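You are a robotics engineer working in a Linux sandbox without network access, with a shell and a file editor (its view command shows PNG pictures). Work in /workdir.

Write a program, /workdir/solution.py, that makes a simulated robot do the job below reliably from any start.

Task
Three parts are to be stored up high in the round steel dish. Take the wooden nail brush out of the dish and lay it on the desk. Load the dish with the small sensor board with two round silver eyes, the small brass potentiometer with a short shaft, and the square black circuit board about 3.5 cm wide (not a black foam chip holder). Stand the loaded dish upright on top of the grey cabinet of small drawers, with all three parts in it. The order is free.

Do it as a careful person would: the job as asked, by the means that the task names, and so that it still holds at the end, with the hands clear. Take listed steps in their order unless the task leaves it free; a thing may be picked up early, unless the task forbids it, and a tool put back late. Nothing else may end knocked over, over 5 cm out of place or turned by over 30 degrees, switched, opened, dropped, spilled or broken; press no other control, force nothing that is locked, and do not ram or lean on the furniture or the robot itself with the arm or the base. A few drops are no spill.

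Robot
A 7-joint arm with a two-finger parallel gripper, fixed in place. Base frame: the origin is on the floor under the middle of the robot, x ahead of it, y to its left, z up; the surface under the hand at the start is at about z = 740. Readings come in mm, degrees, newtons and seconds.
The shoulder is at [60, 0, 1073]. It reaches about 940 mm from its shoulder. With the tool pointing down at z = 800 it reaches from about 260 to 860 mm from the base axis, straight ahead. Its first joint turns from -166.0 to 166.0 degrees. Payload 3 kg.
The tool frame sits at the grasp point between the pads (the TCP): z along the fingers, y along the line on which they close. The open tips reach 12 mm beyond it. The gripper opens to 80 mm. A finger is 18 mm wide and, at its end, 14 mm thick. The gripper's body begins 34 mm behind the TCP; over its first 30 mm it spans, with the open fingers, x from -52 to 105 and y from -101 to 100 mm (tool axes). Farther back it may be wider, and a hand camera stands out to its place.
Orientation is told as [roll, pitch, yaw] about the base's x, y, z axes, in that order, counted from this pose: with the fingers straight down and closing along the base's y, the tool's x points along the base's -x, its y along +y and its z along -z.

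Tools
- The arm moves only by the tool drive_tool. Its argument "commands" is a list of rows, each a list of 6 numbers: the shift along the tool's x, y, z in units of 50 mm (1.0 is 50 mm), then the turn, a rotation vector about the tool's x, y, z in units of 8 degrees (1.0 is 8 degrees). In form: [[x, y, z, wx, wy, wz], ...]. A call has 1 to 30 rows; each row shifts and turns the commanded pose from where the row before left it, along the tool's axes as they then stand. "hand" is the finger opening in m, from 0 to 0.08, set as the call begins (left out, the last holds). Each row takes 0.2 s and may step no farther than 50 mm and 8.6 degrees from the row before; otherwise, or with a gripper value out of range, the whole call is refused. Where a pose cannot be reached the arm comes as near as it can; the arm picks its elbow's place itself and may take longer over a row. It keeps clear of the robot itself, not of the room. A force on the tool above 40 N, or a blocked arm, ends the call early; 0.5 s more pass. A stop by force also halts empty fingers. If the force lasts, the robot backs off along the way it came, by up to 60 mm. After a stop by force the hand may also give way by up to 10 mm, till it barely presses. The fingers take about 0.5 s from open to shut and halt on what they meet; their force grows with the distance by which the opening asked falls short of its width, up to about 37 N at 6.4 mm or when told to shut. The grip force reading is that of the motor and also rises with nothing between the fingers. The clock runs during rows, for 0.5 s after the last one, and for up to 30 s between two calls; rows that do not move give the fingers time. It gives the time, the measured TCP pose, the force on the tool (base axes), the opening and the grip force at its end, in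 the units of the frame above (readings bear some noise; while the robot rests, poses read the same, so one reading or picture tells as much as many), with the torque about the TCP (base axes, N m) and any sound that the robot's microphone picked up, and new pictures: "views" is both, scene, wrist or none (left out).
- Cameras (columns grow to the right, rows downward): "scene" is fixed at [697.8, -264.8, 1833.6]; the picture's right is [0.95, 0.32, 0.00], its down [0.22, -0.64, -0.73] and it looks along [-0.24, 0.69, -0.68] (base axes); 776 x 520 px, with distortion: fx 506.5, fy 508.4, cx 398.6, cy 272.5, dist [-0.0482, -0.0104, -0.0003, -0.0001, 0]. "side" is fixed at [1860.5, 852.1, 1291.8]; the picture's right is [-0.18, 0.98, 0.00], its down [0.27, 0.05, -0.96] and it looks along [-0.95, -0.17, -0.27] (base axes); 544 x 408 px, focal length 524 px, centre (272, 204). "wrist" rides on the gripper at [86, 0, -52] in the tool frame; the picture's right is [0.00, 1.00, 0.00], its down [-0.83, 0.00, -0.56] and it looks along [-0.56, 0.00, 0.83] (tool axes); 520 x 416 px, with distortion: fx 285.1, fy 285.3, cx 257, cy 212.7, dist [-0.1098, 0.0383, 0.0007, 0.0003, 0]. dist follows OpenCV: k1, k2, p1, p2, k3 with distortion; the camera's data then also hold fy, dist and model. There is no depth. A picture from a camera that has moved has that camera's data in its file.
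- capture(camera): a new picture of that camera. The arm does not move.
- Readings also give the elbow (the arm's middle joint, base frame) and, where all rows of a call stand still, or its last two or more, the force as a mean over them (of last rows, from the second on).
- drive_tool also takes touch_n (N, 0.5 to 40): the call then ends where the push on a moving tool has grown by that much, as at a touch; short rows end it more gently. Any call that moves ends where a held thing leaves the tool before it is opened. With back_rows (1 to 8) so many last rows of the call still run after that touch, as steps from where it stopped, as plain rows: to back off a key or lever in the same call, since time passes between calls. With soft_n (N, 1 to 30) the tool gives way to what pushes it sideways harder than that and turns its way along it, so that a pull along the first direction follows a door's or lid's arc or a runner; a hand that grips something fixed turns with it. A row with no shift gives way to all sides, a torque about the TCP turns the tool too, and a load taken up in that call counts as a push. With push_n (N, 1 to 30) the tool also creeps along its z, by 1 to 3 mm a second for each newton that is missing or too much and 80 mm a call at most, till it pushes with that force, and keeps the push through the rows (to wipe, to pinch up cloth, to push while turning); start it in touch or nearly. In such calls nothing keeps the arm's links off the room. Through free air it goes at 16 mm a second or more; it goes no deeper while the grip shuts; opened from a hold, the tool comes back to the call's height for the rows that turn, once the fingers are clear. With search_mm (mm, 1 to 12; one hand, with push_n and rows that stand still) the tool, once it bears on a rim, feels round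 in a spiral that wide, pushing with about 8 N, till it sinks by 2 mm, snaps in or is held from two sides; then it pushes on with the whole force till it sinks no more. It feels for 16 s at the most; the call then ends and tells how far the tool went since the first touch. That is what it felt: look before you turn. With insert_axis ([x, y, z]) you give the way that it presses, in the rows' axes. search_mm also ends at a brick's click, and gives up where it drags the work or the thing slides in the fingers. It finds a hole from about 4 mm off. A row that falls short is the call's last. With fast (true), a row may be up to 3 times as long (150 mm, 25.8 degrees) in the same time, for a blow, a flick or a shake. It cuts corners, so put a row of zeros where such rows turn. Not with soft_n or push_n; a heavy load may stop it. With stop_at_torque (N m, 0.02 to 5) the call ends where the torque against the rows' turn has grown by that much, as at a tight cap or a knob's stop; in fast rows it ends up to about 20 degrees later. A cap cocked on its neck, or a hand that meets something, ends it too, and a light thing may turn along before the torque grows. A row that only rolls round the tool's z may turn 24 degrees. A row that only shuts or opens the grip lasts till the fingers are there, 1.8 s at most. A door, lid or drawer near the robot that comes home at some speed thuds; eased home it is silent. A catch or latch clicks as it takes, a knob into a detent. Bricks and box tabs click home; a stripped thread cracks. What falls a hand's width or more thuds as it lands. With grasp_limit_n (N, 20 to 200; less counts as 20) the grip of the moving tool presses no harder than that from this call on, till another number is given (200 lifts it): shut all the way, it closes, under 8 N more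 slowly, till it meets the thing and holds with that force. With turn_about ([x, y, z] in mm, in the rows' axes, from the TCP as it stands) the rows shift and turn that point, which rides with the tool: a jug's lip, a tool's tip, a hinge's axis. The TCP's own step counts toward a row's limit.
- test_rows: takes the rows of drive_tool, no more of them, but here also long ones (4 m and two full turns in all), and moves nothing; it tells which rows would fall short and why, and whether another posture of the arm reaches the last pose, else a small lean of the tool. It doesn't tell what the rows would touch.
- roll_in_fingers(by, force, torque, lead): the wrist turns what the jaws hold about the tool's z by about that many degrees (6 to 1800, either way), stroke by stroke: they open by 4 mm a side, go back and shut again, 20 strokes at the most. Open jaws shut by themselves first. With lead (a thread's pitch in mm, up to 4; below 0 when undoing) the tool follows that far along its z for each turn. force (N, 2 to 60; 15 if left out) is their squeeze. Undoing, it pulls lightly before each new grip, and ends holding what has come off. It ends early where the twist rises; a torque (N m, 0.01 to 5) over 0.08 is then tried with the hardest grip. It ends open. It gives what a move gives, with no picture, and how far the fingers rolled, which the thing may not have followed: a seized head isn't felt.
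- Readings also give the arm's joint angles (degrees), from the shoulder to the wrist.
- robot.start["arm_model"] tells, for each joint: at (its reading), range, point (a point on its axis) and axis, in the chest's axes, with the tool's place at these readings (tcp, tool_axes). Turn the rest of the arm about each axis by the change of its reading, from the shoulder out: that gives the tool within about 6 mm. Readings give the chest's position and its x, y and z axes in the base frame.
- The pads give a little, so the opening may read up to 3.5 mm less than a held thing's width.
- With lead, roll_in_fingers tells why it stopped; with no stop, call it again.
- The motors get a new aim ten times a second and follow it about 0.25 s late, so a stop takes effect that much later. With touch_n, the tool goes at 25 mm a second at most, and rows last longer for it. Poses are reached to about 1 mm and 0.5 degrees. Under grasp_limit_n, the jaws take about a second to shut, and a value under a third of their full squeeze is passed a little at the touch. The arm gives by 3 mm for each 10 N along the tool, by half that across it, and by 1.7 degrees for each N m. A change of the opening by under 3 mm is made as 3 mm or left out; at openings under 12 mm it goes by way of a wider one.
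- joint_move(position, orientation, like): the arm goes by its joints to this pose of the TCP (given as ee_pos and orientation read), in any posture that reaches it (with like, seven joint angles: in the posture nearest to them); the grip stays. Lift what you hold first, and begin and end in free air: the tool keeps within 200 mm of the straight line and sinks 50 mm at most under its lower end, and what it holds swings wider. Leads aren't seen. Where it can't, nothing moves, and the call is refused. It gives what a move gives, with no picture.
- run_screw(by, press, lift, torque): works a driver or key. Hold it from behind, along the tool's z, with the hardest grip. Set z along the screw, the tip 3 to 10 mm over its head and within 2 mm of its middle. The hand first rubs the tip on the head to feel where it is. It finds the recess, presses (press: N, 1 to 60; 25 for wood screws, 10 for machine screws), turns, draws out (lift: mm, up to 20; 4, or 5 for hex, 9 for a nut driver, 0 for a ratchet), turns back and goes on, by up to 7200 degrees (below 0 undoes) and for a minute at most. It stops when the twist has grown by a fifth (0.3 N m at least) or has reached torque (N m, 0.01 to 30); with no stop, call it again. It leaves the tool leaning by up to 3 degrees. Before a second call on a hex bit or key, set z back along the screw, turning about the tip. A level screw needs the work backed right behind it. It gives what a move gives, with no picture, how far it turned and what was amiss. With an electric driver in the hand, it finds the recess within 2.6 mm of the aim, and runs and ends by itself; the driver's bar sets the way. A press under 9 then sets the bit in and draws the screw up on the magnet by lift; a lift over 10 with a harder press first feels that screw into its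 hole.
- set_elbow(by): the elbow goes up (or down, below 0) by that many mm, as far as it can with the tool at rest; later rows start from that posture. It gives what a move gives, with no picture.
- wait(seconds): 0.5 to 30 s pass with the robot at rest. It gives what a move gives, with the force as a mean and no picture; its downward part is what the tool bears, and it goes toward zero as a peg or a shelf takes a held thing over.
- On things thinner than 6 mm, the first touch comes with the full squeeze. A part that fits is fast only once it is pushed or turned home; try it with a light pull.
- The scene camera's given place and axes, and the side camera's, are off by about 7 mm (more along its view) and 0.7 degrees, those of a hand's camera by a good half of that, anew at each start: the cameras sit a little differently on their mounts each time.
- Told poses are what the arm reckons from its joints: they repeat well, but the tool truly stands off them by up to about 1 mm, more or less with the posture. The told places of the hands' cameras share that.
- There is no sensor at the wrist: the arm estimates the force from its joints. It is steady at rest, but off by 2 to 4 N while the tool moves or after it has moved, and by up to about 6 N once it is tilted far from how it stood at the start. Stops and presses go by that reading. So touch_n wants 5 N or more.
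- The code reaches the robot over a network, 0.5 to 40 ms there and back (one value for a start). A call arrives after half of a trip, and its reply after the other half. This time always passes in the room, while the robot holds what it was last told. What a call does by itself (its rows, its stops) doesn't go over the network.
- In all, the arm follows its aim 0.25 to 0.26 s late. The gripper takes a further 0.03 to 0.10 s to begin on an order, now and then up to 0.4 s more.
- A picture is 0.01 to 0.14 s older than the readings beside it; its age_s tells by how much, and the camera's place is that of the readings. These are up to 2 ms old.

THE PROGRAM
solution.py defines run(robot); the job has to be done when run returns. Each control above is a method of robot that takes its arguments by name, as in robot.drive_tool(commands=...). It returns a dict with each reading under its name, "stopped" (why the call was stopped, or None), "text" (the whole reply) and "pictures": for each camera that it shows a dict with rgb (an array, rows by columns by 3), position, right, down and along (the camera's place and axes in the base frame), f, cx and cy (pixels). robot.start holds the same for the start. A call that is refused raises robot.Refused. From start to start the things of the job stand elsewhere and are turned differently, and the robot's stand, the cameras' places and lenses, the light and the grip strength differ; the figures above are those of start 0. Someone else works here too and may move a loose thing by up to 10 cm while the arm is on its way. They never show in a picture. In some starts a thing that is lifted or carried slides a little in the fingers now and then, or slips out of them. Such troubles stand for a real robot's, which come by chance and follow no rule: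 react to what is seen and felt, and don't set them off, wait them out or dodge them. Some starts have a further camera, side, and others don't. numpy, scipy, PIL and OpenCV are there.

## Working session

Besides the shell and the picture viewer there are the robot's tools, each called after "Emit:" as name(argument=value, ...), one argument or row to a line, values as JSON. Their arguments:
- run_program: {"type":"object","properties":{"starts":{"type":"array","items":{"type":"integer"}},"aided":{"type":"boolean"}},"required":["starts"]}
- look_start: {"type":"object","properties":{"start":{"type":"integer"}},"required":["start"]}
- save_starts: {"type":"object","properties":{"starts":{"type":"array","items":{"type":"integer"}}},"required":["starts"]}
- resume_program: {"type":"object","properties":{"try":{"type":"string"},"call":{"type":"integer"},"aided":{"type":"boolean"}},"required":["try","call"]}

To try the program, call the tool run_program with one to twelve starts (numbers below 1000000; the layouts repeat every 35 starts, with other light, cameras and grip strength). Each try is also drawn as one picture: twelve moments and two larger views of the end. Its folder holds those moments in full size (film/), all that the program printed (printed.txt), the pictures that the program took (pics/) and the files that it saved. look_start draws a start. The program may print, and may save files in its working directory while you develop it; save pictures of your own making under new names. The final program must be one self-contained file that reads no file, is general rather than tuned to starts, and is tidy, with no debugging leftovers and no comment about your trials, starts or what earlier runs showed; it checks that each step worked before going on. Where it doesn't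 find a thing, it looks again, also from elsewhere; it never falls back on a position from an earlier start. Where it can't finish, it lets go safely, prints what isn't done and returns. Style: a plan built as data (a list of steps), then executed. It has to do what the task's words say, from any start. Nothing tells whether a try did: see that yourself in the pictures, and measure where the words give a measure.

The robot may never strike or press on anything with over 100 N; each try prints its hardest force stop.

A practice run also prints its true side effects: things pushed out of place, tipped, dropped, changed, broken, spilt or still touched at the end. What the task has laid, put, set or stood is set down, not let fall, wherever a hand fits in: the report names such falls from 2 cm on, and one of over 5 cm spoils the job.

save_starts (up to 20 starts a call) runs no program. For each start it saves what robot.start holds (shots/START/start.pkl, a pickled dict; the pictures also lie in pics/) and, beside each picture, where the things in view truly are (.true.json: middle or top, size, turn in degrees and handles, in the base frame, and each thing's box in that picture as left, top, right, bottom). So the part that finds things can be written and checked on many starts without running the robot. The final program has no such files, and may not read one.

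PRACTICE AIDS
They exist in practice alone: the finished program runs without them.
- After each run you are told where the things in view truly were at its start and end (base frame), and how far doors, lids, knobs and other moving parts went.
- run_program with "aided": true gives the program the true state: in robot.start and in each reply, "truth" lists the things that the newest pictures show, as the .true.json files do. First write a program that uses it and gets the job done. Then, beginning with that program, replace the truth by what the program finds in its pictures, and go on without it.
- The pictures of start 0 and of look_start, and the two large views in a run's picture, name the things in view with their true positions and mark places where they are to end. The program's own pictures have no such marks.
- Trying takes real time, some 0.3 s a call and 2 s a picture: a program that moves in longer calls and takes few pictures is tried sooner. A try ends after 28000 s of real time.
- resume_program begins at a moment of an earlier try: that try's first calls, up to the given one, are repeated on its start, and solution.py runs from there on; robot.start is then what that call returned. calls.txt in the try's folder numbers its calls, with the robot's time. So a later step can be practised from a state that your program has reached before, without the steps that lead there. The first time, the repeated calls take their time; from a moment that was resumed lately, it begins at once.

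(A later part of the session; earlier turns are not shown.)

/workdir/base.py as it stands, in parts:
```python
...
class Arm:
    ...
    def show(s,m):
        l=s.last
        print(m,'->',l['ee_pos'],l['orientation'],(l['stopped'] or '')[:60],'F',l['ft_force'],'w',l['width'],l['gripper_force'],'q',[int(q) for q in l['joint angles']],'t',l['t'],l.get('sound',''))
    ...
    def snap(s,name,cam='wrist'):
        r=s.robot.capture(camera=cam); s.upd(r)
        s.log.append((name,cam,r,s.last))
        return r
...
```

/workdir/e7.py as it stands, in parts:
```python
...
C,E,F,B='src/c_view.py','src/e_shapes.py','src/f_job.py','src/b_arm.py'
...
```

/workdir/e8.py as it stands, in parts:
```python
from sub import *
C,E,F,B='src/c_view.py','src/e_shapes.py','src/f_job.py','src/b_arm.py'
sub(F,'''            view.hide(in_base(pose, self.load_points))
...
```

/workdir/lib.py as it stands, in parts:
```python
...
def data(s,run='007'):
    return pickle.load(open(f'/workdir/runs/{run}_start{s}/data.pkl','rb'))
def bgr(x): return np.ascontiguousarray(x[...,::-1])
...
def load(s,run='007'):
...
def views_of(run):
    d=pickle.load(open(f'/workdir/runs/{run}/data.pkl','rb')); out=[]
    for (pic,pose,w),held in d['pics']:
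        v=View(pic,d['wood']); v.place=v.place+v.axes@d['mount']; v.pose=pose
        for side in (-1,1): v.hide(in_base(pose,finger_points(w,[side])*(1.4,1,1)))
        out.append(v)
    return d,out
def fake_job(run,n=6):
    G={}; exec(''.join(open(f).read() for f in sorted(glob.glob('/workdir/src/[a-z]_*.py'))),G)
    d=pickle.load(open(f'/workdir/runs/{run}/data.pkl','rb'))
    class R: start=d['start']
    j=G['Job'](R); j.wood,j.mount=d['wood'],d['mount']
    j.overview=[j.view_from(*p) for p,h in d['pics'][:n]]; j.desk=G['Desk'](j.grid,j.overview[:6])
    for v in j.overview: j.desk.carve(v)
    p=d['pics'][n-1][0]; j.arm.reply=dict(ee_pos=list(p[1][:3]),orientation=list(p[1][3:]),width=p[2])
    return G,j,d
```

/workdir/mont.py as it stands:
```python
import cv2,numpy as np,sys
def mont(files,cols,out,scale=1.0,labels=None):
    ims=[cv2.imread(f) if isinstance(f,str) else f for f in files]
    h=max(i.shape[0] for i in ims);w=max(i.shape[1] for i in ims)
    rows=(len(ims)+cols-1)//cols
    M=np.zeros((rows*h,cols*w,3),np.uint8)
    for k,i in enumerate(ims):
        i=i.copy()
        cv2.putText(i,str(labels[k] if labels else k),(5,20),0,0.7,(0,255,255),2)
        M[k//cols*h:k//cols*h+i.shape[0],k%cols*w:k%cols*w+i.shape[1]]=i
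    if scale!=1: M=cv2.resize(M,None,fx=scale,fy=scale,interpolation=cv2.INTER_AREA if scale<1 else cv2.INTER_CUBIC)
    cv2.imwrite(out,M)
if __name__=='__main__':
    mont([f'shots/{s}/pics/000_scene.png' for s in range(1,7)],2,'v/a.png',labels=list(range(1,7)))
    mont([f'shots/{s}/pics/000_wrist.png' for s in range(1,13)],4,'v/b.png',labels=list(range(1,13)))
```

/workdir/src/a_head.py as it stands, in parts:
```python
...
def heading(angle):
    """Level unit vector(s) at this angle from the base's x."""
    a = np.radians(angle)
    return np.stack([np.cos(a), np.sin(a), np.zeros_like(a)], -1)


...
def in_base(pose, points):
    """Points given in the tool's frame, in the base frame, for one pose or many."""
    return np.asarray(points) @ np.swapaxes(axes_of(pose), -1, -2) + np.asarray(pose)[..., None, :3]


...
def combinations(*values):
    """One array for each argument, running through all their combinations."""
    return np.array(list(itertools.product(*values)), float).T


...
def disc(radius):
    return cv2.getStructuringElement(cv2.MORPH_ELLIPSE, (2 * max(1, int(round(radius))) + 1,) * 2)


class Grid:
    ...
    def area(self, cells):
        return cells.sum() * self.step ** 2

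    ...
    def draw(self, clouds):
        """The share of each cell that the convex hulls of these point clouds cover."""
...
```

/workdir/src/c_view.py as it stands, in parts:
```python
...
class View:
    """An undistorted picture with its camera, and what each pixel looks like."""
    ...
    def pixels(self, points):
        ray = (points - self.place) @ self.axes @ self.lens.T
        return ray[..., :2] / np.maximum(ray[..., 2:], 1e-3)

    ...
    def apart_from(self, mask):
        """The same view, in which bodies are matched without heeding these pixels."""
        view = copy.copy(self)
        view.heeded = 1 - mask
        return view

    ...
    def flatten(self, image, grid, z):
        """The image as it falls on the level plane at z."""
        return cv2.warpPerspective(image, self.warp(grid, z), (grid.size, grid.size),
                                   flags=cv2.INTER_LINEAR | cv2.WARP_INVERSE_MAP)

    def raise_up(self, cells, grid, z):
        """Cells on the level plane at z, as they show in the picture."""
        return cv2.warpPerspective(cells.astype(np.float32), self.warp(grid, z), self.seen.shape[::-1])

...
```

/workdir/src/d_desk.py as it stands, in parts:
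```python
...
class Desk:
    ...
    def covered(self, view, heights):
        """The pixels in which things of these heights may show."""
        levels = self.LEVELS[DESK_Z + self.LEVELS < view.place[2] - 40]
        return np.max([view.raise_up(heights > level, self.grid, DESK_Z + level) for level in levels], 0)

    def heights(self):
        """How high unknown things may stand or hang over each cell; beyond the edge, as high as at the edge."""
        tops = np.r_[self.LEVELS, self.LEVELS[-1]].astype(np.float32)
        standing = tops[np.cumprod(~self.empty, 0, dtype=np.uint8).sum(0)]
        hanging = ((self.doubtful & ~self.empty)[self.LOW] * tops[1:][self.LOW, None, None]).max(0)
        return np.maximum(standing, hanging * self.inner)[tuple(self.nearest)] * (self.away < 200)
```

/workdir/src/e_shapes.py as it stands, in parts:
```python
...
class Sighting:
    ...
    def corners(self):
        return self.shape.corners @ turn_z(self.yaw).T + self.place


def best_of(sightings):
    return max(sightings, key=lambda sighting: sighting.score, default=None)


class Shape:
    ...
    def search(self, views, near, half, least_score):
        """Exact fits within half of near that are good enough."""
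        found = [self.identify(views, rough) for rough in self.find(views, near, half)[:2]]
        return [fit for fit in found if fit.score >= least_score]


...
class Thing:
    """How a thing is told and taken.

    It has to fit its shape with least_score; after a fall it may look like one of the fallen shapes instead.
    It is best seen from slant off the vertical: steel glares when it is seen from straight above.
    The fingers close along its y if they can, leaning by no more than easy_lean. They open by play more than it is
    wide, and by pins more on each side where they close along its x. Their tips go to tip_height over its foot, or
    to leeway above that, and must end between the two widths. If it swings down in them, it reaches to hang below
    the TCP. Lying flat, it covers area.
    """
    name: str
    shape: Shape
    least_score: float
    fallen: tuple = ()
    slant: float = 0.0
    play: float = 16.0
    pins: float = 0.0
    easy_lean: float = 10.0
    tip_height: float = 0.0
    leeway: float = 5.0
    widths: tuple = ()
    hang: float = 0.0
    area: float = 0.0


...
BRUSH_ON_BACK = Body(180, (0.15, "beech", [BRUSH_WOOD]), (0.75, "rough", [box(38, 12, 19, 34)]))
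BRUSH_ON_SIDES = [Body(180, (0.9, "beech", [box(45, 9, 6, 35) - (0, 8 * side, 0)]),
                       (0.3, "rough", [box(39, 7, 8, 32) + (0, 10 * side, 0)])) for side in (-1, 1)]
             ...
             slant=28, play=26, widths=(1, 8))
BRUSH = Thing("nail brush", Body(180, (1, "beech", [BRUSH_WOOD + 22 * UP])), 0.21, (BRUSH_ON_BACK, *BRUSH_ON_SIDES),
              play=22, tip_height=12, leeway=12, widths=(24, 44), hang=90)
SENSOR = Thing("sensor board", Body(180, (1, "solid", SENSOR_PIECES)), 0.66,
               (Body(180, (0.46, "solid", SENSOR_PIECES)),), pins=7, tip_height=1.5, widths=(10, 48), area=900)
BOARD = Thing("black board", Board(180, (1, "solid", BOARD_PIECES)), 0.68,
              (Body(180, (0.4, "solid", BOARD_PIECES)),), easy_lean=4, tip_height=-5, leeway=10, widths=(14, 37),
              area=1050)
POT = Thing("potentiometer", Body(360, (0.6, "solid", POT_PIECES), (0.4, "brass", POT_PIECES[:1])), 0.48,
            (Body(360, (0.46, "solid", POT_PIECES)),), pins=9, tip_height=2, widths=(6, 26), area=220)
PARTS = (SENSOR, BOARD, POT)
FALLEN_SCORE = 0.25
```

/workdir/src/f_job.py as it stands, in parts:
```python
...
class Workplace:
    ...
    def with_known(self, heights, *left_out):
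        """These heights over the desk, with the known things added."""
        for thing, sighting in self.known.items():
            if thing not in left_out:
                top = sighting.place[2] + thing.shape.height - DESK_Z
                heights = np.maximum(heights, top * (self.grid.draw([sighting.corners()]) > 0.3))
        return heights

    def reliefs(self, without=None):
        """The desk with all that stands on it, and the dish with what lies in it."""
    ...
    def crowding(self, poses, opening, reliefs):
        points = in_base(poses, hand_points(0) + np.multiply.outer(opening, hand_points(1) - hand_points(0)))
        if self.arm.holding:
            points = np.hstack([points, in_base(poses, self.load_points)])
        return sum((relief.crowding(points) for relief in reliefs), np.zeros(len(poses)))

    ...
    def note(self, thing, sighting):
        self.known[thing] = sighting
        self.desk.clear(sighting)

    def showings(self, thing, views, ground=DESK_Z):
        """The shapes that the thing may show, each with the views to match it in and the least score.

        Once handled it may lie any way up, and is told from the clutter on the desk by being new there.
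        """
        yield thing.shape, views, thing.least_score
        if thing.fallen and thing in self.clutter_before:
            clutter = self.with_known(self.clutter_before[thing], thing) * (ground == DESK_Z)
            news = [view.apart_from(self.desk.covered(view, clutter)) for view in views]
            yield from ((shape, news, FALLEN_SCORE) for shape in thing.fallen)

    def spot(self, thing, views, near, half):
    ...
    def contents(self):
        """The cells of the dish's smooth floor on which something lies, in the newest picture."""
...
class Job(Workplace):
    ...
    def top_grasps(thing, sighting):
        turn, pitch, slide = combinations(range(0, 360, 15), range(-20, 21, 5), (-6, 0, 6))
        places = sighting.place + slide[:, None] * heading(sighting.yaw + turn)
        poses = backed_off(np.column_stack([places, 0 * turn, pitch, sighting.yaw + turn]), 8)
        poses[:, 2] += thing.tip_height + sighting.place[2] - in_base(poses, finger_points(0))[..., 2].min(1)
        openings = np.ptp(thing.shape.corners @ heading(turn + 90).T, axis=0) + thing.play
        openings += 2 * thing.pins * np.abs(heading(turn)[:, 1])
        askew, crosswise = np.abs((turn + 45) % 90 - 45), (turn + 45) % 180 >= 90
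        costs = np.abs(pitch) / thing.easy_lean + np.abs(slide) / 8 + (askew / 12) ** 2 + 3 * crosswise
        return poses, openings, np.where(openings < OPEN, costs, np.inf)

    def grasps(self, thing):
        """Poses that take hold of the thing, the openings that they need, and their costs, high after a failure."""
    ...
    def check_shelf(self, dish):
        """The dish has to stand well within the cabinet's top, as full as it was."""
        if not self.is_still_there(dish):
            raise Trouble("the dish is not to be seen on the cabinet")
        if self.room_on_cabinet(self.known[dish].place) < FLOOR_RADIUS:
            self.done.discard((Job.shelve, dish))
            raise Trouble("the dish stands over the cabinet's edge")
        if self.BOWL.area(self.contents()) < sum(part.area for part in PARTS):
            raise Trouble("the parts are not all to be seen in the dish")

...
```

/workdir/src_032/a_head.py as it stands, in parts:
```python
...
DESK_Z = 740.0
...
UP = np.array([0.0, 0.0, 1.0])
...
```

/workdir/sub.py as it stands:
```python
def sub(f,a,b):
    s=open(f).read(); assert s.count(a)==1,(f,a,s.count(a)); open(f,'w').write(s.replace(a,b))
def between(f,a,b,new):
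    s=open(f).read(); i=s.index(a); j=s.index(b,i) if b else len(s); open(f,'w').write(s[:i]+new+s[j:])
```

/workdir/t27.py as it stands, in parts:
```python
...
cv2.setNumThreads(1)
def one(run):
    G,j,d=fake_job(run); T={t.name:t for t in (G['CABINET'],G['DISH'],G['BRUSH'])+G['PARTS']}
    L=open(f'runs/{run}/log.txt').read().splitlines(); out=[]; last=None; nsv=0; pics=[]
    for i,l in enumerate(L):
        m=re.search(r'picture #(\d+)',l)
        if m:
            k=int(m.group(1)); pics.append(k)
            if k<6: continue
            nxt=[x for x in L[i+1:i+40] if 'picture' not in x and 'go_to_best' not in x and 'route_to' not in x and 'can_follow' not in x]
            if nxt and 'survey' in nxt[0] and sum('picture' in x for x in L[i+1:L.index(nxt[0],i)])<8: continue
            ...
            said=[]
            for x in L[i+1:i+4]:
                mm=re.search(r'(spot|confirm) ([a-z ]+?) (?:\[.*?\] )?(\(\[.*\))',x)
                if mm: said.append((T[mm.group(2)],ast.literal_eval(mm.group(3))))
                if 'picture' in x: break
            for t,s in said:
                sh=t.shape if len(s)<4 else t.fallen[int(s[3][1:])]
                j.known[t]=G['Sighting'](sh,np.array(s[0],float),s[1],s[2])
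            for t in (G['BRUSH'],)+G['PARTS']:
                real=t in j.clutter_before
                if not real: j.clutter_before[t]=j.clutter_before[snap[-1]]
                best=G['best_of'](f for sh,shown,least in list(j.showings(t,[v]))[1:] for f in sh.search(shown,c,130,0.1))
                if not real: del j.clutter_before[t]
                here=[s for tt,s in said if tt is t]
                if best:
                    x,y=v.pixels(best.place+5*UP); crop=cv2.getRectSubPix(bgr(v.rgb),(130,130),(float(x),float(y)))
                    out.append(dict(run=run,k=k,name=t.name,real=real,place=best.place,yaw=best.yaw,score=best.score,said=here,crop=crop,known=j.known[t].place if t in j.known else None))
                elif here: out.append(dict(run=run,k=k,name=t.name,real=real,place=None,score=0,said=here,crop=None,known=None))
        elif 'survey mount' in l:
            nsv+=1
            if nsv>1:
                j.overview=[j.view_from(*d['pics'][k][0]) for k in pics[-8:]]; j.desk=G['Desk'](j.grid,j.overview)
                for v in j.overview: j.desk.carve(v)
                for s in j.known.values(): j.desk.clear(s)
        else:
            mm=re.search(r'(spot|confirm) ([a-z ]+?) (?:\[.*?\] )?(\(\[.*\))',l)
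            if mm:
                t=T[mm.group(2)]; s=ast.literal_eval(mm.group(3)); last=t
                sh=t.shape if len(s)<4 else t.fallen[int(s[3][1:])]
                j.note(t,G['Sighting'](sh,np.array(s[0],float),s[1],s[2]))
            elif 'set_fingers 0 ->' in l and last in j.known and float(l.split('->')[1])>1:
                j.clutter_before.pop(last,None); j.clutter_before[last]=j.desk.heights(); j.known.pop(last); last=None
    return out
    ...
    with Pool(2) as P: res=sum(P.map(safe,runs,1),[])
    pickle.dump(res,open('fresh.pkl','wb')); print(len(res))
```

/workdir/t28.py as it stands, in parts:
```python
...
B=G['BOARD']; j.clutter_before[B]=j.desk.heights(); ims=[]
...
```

View /workdir/v/a.png

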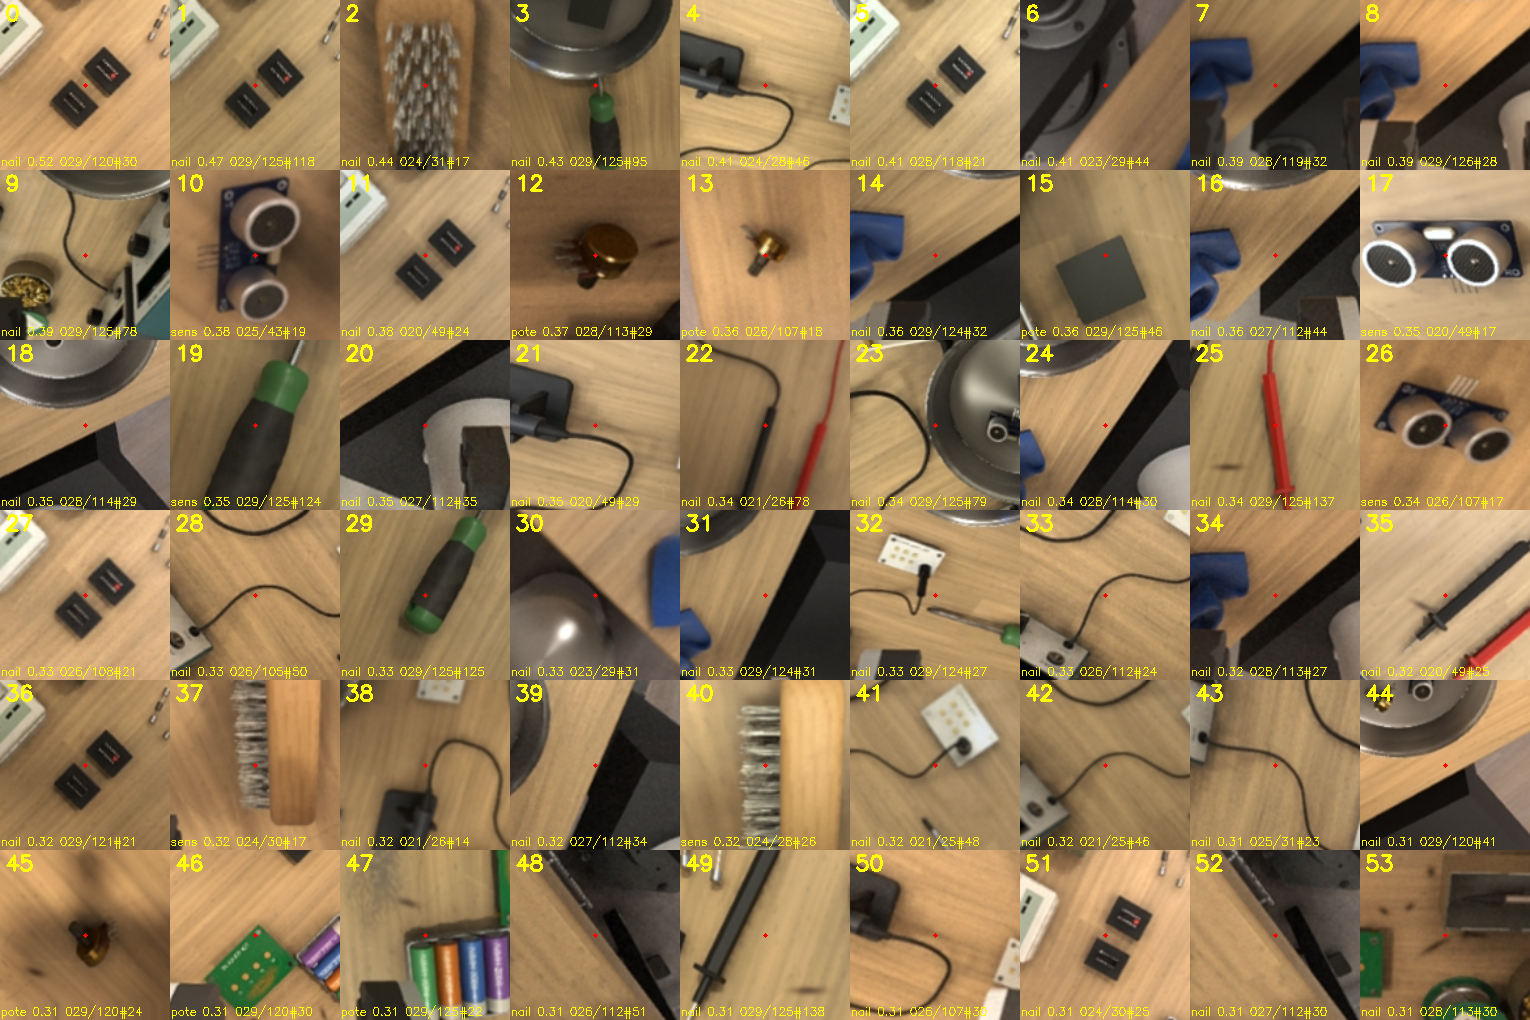

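```bash
cd /workdir && python3 - <<'E'
s=open('t27.py').read()
a=s.index("            for t in (G['BRUSH'],)+G['PARTS']:"); b=s.index("        elif 'survey mount' in l:")
s=s[:a]+'''            t=snap[-1]; H,B1,B2=j.clutter_before[t]
            enc=lambda x: cv2.imencode('.png',(255*np.clip(x,0,1)).astype(np.uint8))[1]
            out.append(dict(run=run,k=k,c=c,place=v.place,axes=v.axes,lens=v.lens,rgb=cv2.imencode('.jpg',bgr(v.rgb))[1],said=[(t.name,s) for t,s in said],
              known={t.name:s.place for t,s in j.known.items()},
              seen=enc(v.seen),solid=enc(v.looks['solid']),beech=enc(v.looks['beech']),rough=enc(v.looks['rough']),
              cov=enc(j.desk.covered(v,H)),kn=enc(j.desk.covered(v,j.with_known(0*H))),
              b1=enc(v.raise_up(B1,j.grid,744)),b2=enc(v.raise_up(B2,j.grid,744))))
'''+s[b:]
s=s.replace("j.clutter_before[last]=j.desk.heights()","j.clutter_before[last]=(j.desk.heights(),j.desk.b[0].copy(),j.desk.b[1].copy())")
s=s.replace("G,j,d=fake_job(run);","G,j,d=fake_job(run,patch=patch);").replace("fresh.pkl","cache.pkl")
s=s.replace("def one(run):",'''def patch(G):
    D=G['Desk']; c0,k0=D.carve,D.clear
    def carve(self,view):
        c0(self,view)
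        if not hasattr(self,'b'): self.b=[np.zeros_like(self.core) for _ in (0,1)]
        wood=cv2.erode((view.looks["wood"]>0.6)*view.seen,np.ones((2,2))); f=view.flatten(wood,self.grid,744)>0.7
        for b,r in zip(self.b,(1,2)): b|=ndimage.binary_erosion(f,disc(r))
    def clear(self,s):
        k0(self,s)
        for b in self.b: b|=cv2.dilate(self.grid.draw([s.corners()]),disc(4))>0.5
    D.carve,D.clear=carve,clear
def one(run):''')
open('t31.py','w').write(s)
l=open('lib.py').read().replace("def fake_job(run,n=6):","def fake_job(run,n=6,patch=None):").replace("    d=pickle.load(open(f'/workdir/runs/{run}/data.pkl','rb'))\n    class R","    if patch: patch(G)\n    d=pickle.load(open(f'/workdir/runs/{run}/data.pkl','rb'))\n    class R")
open('lib.py','w').write(l)
E
time OMP_NUM_THREADS=1 OPENBLAS_NUM_THREADS=1 timeout 570 python3 t31.py; ls -la cache.pkl
```

```text
944
-rw-r--r-- 1 agent agent 264614866 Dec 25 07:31 cache.pkl
real	8m4.213s
user	15m25.288s
sys	0m13.835s
```

```bash
cd /workdir && cat > t32.py <<'E'
from lib import *
from multiprocessing import Pool
cv2.setNumThreads(1)
R=pickle.load(open('fresh.pkl','rb')); C={(c['run'],c['k']):c for c in pickle.load(open('cache.pkl','rb'))}
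T={t.name:t for t in (BRUSH,)+PARTS}
dec=lambda b: cv2.imdecode(b,0).astype(np.float32)/255
VAR=['old','d3','d5','d3b1','b1','d2b1']
def view(c):
    v=View.__new__(View); v.place,v.axes,v.lens=c['place'],c['axes'],c['lens']; v.seen=dec(c['seen']); v.looks={k:dec(c[k]) for k in('solid','beech','rough')}; v.heeded=np.ones_like(v.seen); return v
def job(r):
    c=C[r['run'],r['k']]; v=view(c); t=T[r['name']]; out={}
    cov=dec(c['cov']); b1=dec(c['b1']); b2=dec(c['b2'])
    tp=r['kind']=='tp'
    if not tp: cov=np.maximum(cov,dec(c['kn']))
    for var in VAR:
        m=0*cov if var=='old' else cv2.dilate(cov,disc(int(var[1]))) if var[0]=='d' else cov
        if 'b1' in var: m=np.maximum(m,1-b1)
        w=v.apart_from(m); near=r['place'] if tp else c['c']
        fits=[f for sh in t.fallen for f in sh.search([w],near,20 if tp else 130,0.1)]
        if var=='old': fits=[f for f in fits if ndimage.map_coordinates(b2*(1-dec(c['kn'])*(not tp)),v.pixels(f.place[None]+4*UP)[:,::-1].T,order=0)[0]>0.5]
        b=best_of(fits); out[var]=(b.score,b.place) if b else (0,None)
    return dict(r,out=out,crop=None)
jobs=[]
for r in R:
    if (r['run'],r['k']) not in C or r['place'] is None or '029_start125' in r['run'] and r['k']>33: continue
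    said=[s for s in r['said'] if s[0][2]==740]
    if said and r['real'] and np.linalg.norm(r['place']-said[0][0])<12 and (len(said[0])>3 or r['name']!='nail brush') and r['score']>0.25: jobs.append(dict(r,kind='tp'))
    elif not said and r['score']>(0.28 if r['name']=='nail brush' else 0.235) and not(r['known'] is not None and np.linalg.norm(r['known'][:2]-r['place'][:2])<25): jobs.append(dict(r,kind='fp'))
print(len(jobs),flush=True)
with Pool(2) as P: res=P.map(job,jobs,4)
pickle.dump(res,open('var.pkl','wb'))
for n in T:
    for var in VAR:
        a=np.array([r['out'][var][0] for r in res if r['name']==n and r['kind']=='tp']); b=np.array([r['out'][var][0] for r in res if r['name']==n and r['kind']=='fp'])
        print(n,var,'tp',len(a),np.percentile(a,[0,10,50]).round(2),'fp',len(b),[(b>x).sum().item() for x in (0.2,0.25,0.3)])
E
(OMP_NUM_THREADS=1 OPENBLAS_NUM_THREADS=1 python3 t32.py > t32.out 2>&1 &); for i in $(seq 57); do grep -q "potentiometer d2b1\|Error" t32.out && break; sleep 10; done; cat t32.out
```

```text
324
```

```bash
cd /workdir && for i in $(seq 57); do grep -q "potentiometer d2b1\|Error" t32.out && break; sleep 10; done; cat t32.out
```

```text
324
nail brush old tp 9 [0.38 0.41 0.5 ] fp 78 [39, 30, 17]
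nail brush d3 tp 9 [0.38 0.41 0.5 ] fp 78 [71, 62, 40]
nail brush d5 tp 9 [0.38 0.41 0.5 ] fp 78 [61, 56, 38]
nail brush d3b1 tp 9 [0.38 0.41 0.5 ] fp 78 [57, 44, 20]
nail brush b1 tp 9 [0.38 0.41 0.5 ] fp 78 [60, 46, 20]
nail brush d2b1 tp 9 [0.38 0.41 0.5 ] fp 78 [59, 43, 20]
sensor board old tp 14 [0.34 0.37 0.39] fp 7 [5, 5, 3]
sensor board d3 tp 14 [0.34 0.37 0.39] fp 7 [6, 5, 3]
sensor board d5 tp 14 [0.34 0.37 0.39] fp 7 [5, 4, 3]
sensor board d3b1 tp 14 [0.34 0.37 0.39] fp 7 [6, 5, 3]
sensor board b1 tp 14 [0.34 0.37 0.39] fp 7 [6, 5, 5]
sensor board d2b1 tp 14 [0.34 0.37 0.39] fp 7 [6, 5, 3]
black board old tp 31 [0.26 0.33 0.34] fp 1 [1, 0, 0]
black board d3 tp 31 [0.26 0.33 0.34] fp 1 [1, 0, 0]
black board d5 tp 31 [0.26 0.33 0.34] fp 1 [0, 0, 0]
black board d3b1 tp 31 [0.26 0.33 0.34] fp 1 [1, 0, 0]
black board b1 tp 31 [0.26 0.33 0.34] fp 1 [1, 1, 0]
black board d2b1 tp 31 [0.26 0.33 0.34] fp 1 [1, 0, 0]
potentiometer old tp 12 [0.29 0.32 0.34] fp 172 [9, 6, 1]
potentiometer d3 tp 12 [0.29 0.32 0.34] fp 172 [56, 23, 4]
potentiometer d5 tp 12 [0.29 0.32 0.34] fp 172 [25, 10, 1]
potentiometer d3b1 tp 12 [0.29 0.32 0.34] fp 172 [48, 17, 3]
potentiometer b1 tp 12 [0.29 0.32 0.34] fp 172 [134, 76, 2]
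potentiometer d2b1 tp 12 [0.29 0.32 0.34] fp 172 [65, 26, 3]
```

```bash
cd /workdir && cat > t33.py <<'E'
from lib import *
res=pickle.load(open('var.pkl','rb')); C={(c['run'],c['k']):c for c in pickle.load(open('cache.pkl','rb'))}
ims=[]
for names,th,n in ((('potentiometer','sensor board','black board'),0.235,27),(('nail brush',),0.3,18)):
  sel=sorted([r for r in res if r['kind']=='fp' and r['name'] in names and r['out']['d5'][0]>th],key=lambda r:-r['out']['d5'][0])[:n]
  for r in sel:
    c=C[r['run'],r['k']]; v=View.__new__(View); v.place,v.axes,v.lens=c['place'],c['axes'],c['lens']
    m=np.maximum(cv2.dilate(cv2.imdecode(c['cov'],0),disc(5)),cv2.imdecode(c['kn'],0))/255
    rgb=(cv2.imdecode(c['rgb'],1)*(1-0.45*m[...,None])).astype(np.uint8)
    x,y=v.pixels(r['out']['d5'][1]+5*UP); im=cv2.resize(cv2.getRectSubPix(rgb,(130,130),(float(x),float(y))),(170,170)); cv2.circle(im,(85,85),2,(0,0,255),-1)
    cv2.putText(im,f"{r['name'][:4]} {r['out']['d5'][0]:.2f} old {r['out']['old'][0]:.2f} {r['run'][9:]}",(0,165),0,0.38,(0,255,255),1); ims.append(im)
mont(ims,9,'v/a.png',1)
E
python3 t33.py
```

```text
(no output)
```

View /workdir/v/a.png

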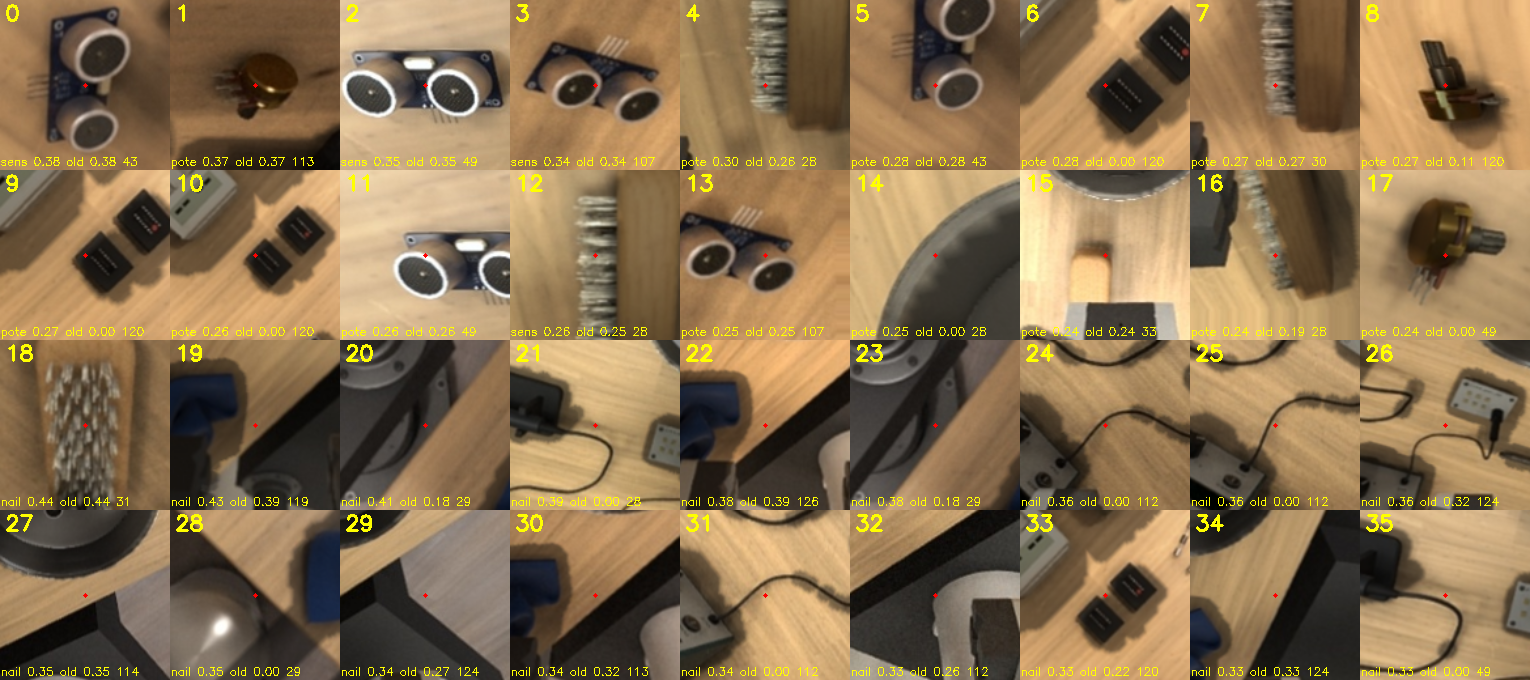

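```bash
cd /workdir && cat > t26.py <<'E'
from sub import sub
F='src/f_job.py'; E='src/e_shapes.py'; D='src/d_desk.py'
sub(D,'''        """The pixels in which things of these heights may show."""
        levels = self.LEVELS[DESK_Z + self.LEVELS < view.place[2] - 40]
        return np.max([view.raise_up(heights > level, self.grid, DESK_Z + level) for level in levels], 0)
''','''        """The pixels in which things of these heights may show, or what lies beside the desk."""
        levels = self.LEVELS[DESK_Z + self.LEVELS < view.place[2] - 40]
        layers = [view.raise_up(heights > level, self.grid, DESK_Z + level) for level in levels]
        return cv2.dilate(np.max([view.raise_up(~self.core, self.grid, DESK_Z), *layers], 0), disc(5))
''')
sub(F,'''            clutter = self.with_known(self.clutter_before[thing], thing) * (ground == DESK_Z)
            news = [view.apart_from(self.desk.covered(view, clutter)) for view in views]
            yield from ((shape, news, FALLEN_SCORE) for shape in thing.fallen)
''','''            if ground == DESK_Z:
                clutter = self.with_known(self.clutter_before[thing], thing)
                views = [view.apart_from(self.desk.covered(view, clutter)) for view in views]
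            yield from ((shape, views, thing.fallen_score) for shape in thing.fallen)
''')
sub(F,'''        turn, pitch, slide = combinations(range(0, 360, 15), range(-20, 21, 5), (-6, 0, 6))
''','''        """A leaning pad meets a thin thing with one corner, and rides over it unless it comes square and mid-side."""
        slides = (-10, -6, 0, 6, 10) if thing.thin else (-6, 0, 6)
        turn, pitch, slide = combinations(range(0, 360, 15), range(-20, 21, 5), slides)
''')
sub(F,'''        costs = np.abs(pitch) / thing.easy_lean + np.abs(slide) / 8 + (askew / 12) ** 2 + 3 * crosswise
''','''        leaning = np.abs(pitch) * (1 + thing.thin * (1.5 + askew + np.abs(slide))) / 10
        costs = leaning + np.abs(slide) / 8 + (askew / 12) ** 2 + 3 * crosswise
''')
s=open(E).read()
a=s.index('    It has to fit its shape'); b=s.index('    name: str')
s=s[:a]+'''    It has to fit its shape with least_score, or after a fall one of the fallen shapes with fallen_score.
    It is best seen from slant off the vertical: steel glares when it is seen from straight above.
    The fingers close along its y if they can. They open by play more than it is wide, and by pins more on each side
    where they close along its x. Their tips go to tip_height over its foot, or to leeway above that, and must end
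    between the two widths. If it swings down in them, it reaches to hang below the TCP. Lying flat, it covers area.
    """
'''+s[b:]
s=s.replace('''    fallen: tuple = ()
''','''    fallen: tuple = ()
    fallen_score: float = 0.0
''').replace('    easy_lean: float = 10.0\n','    thin: bool = False\n')
s=s.replace('''(BRUSH_ON_BACK, *BRUSH_ON_SIDES),
              play=22''','''(BRUSH_ON_BACK, *BRUSH_ON_SIDES),
              0.34, play=22''').replace('''SENSOR_PIECES)),), pins=7''','''SENSOR_PIECES)),), 0.26, pins=7''')
s=s.replace('''BOARD_PIECES)),), easy_lean=4, tip''','''BOARD_PIECES)),), 0.22, thin=True, tip''').replace('''POT_PIECES)),), pins=9''','''POT_PIECES)),), 0.28, pins=9''').replace('FALLEN_SCORE = 0.25\n','')
open(E,'w').write(s)
E
python3 t26.py; tail -22 src/e_shapes.py; python3 t28.py; python3 t25.py | head -26
```

```text
RIM_GRIP = (RIM_RADIUS - 3.7, RIM_HEIGHT - 7.5)
BRUSH_WOOD = np.vstack([post(10, 0, 12, x, y) for x in (-37, 37) for y in (-8, 8)])
BRUSH_ON_BACK = Body(180, (0.15, "beech", [BRUSH_WOOD]), (0.75, "rough", [box(38, 12, 19, 34)]))
BRUSH_ON_SIDES = [Body(180, (0.9, "beech", [box(45, 9, 6, 35) - (0, 8 * side, 0)]),
                       (0.3, "rough", [box(39, 7, 8, 32) + (0, 10 * side, 0)])) for side in (-1, 1)]
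SENSOR_PIECES = [box(10, 22.5, 0, 3), post(8, 0, 14, y=-13.3), post(8, 0, 14, y=13.3)]
BOARD_PIECES = [box(16, 17, 0, 2), box(12, 9, 0, 8)]
POT_PIECES = [roller(8.3, -10.5, -2.5, 8.3), roller(3.3, -2.5, 10.5, 8)]

CABINET = Thing("cabinet", Outline(180, 300, box(200, 80, 0, 0)[[0, 2, 6, 4]], plain=True), 0.42)
DISH = Thing("dish", Outline(1, RIM_HEIGHT, RIM_RADIUS * heading(np.arange(0, 360, 6.0)), plain=False), 0.55,
             slant=28, play=26, widths=(1, 8))
BRUSH = Thing("nail brush", Body(180, (1, "beech", [BRUSH_WOOD + 22 * UP])), 0.21, (BRUSH_ON_BACK, *BRUSH_ON_SIDES),
              0.34, play=22, tip_height=12, leeway=12, widths=(24, 44), hang=90)
SENSOR = Thing("sensor board", Body(180, (1, "solid", SENSOR_PIECES)), 0.66,
               (Body(180, (0.46, "solid", SENSOR_PIECES)),), 0.26, pins=7, tip_height=1.5, widths=(10, 48), area=900)
BOARD = Thing("black board", Board(180, (1, "solid", BOARD_PIECES)), 0.68,
              (Body(180, (0.4, "solid", BOARD_PIECES)),), 0.22, thin=True, tip_height=-5, leeway=10, widths=(14, 37),
              area=1050)
POT = Thing("potentiometer", Body(360, (0.6, "solid", POT_PIECES), (0.4, "brass", POT_PIECES[:1])), 0.48,
            (Body(360, (0.46, "solid", POT_PIECES)),), 0.28, pins=9, tip_height=2, widths=(6, 26), area=220)
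PARTS = (SENSOR, BOARD, POT)
[-1.23988009  0.48075101 -2.74092425]
(array([492.6887302, 516.       , 740.       ]), np.float64(125.04), 0.320634663105011) 0.8456144332885742
(array([491.3112698, 514.6556349, 740.       ]), np.float64(126.96), 0.2918934226036072) 1.235177755355835
[array([744., 676., 740.]), array([486., 512., 740.]), array([258., 388., 740.]), array([ 80., 622., 740.])] 1.7156341075897217
[464.3443651 484.        740.       ] 154.32
0.0 [470. 481. 747.   0.   0. 154.] 50 8.8 8.1
15.0 [464. 484. 747.   0.   0. 169.] 57 13.5 12.0
30.0 [474. 485. 747.   0.   0. 184.] 61 20.0 12.5
45.0 [464. 484. 747.   0.   0. 199.] 63 33.0 15.9
60.0 [456. 478. 747.   0.   0. 214.] 61 22.4 11.9
75.0 [458. 476. 747.   0.   0. 229.] 56 14.8 8.7
90.0 [464. 484. 747.   0.   0. 244.] 48 12.7 7.9
105.0 [467. 497. 749.   0. -20. 259.] 56 inf 9.2
120.0 [465. 471. 749.   0.  20. 274.] 61 99.6 3.6
135.0 [465. 483. 748.   0.  10. 289.] 63 67.6 4.4
150.0 [470. 476. 747.   0.   0. 304.] 61 15.4 5.9
165.0 [472. 477. 747.   0.   0. 319.] 57 10.6 7.5
180.0 [470. 481. 747.   0.   0. 334.] 50 10.1 9.3
195.0 [464. 484. 747.   0.   0. 349.] 57 13.6 12.1
210.0 [474. 485. 747.   0.   0. 364.] 61 20.0 12.5
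225.0 [464. 484. 747.   0.   0. 379.] 63 33.0 15.9
240.0 [456. 478. 747.   0.   0. 394.] 61 21.7 11.2
255.0 [458. 476. 747.   0.   0. 409.] 56 13.5 7.7
270.0 [460. 475. 747.   0.   0. 424.] 48 9.4 5.2
285.0 [462. 474. 747.   0.   0. 439.] 56 6.0 0.2
300.0 [465. 474. 747.   0.   0. 454.] 61 10.6 0.1
315.0 [468. 475. 747.   0.   0. 469.] 63 15.5 0.1
330.0 [470. 476. 747.   0.   0. 484.] 61 11.2 3.7
345.0 [472. 477. 747.   0.   0. 499.] 57 8.4 5.6
```

```bash
cd /workdir && cat > t26.py <<'E'
from sub import sub
F='src/f_job.py'
sub(F,'''        """A leaning pad meets a thin thing with one corner, and rides over it unless it comes square and mid-side."""
        slides = (-10, -6, 0, 6, 10) if thing.thin else (-6, 0, 6)
''','''        """Grasps from above. A leaning pad rides over a thin edge unless it meets it square and near its middle."""
        thin = thing.thin and sighting.shape is thing.shape
        slides = (-10, -6, 0, 6, 10) if thin else (-6, 0, 6)
''')
sub(F,'''        leaning = np.abs(pitch) * (1 + thing.thin * (1.5 + askew + np.abs(slide))) / 10
        costs = leaning + np.abs(slide) / 8 + (askew / 12) ** 2 + 3 * crosswise
''','''        costs = np.abs(pitch) / 10 + np.abs(slide) / 8 + (askew / 12) ** 2 + 3 * crosswise
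        costs += thin * np.minimum(np.abs(pitch) * (1.5 + askew + np.abs(slide)) / 10, 6)
''')
E
python3 t26.py; cat > t34.py <<'E'
import re,ast
from lib import *
def build(dirn):
    G={}; exec(''.join(open(f).read() for f in sorted(glob.glob(f'/workdir/{dirn}/[a-z]_*.py'))),G); return G
Gs=[build('src_032'),build('src')]; seen=set()
for f in sorted(glob.glob('runs/02[0-9]_*/data.pkl'))[::-1]:
    lay=int(f.split('start')[1].split('/')[0])%35
    if lay in seen: continue
    L=open(f[:-8]+'log.txt').read(); m=re.search(r'spot black board (\(\[.*\))',L)
    d=pickle.load(open(f,'rb')); rec=[r for r in d['rec'] if r[0]=='grasp' and r[2]=='black board']
    if not m or not rec: continue
    seen.add(lay); s=ast.literal_eval(m.group(1)); H=cv2.erode(np.nan_to_num(rec[0][4].astype(np.float32)-740,neginf=0),disc(1)); row=[]
    for G in Gs:
        class R: start=d['start']
        j=G['Job'](R); B=G['BOARD']; j.known[B]=G['Sighting'](B.shape,rec[0][3],s[1],1); rel=[G['Relief'](j.grid,H)]; j.reliefs=lambda without=None: rel
        p,o,c=j.grasps(B); i=np.argmin(c); t=(p[i,5]-s[1]+45)%180-45
        sl=(in_base(p[i],[[0,0,8]])[0]-rec[0][3])@heading(p[i,5])
        row.append((round(t),round(p[i,4]),round(sl),round(c[i],1).item(),round(j.crowding(p[i:i+1],o[i:i+1],rel)[0],1).item()))
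    if row[0][:3]!=row[1][:3] or row[1][3]>2.5: print(lay,row)
print(len(seen))
E
python3 t34.py; cat >> t28.py <<'E'
j.note(B,s); p,o,c=j.grasps(B)
for i in np.argsort(c)[:5]: print(p[i].round(),o[i].round(),c[i].round(1),j.crowding(p[i:i+1],o[i:i+1],j.reliefs(without=B)).round(1))
E
python3 t28.py | tail -5
```

```text
12 [(0, 10, 0, 3.2, 0.0), (0, 10, 0, 3.2, 0.0)]
2 [(90, -10, -6, 6.4, 0.1), (90, -20, 0, 8.0, 0.0)]
1 [(0, -15, 0, 4.6, 0.0), (0, -15, 0, 4.6, 0.0)]
27 [(105, -5, -6, 6.7, 0.1), (105, 0, -10, 6.0, 0.2)]
32
[495. 507. 749.   0.  20. 292.] 57.0 8.7 [4.3]
[494. 507. 749.   0.  15. 292.] 57.0 9.1 [4.8]
[492. 512. 749.   0.  20. 292.] 57.0 9.4 [5.7]
[495. 507. 749.   0. -20. 472.] 57.0 9.9 [5.6]
[492. 506. 749.   0.  20. 277.] 61.0 9.9 [0.2]
```

```bash
cd /workdir && cat > t26.py <<'E'
from sub import sub
F='src/f_job.py'
sub(F,'''        costs += thin * np.minimum(np.abs(pitch) * (1.5 + askew + np.abs(slide)) / 10, 6)
''','''        costs += thin * (np.abs(pitch) / 7 + 6 * (pitch != 0) * ((askew > 0) | (np.abs(slide) > 6)))
''')
sub(F,'''        if self.BOWL.area(self.contents()) < sum(part.area for part in PARTS):''','''        if self.BOWL.area(self.contents()) < 0.9 * sum(part.area for part in PARTS):''')
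E
python3 t26.py; python3 t34.py; grep -h -A3 "spot dish (\[.*, 1040\]" runs/02[0-9]*/log.txt | grep contents | awk '{print $3}' | sort -n | tr '\n' ' '; ./mk.sh debug.py; wc -l solution.py
```

```text
12 [(0, 10, 0, 3.2, 0.0), (0, 10, 0, 3.2, 0.0)]
2 [(90, -10, -6, 6.4, 0.1), (90, -10, -6, 6.3, 0.1)]
1 [(0, -15, 0, 4.6, 0.0), (0, -15, 0, 4.4, 0.0)]
27 [(105, -5, -6, 6.7, 0.1), (105, 0, -10, 6.0, 0.2)]
32
2840 3236 3272 3288 3344 3348 3372 3396 3400 3444 3448 3512 3520 3612 3616 3660 3664 3692 3708 3728 3764 3772 3776 3784 3784 3804 3872 3900 3900 3908 3928 3936 3972 4016 4168 4172 1287 solution.py
1287 solution.py
```

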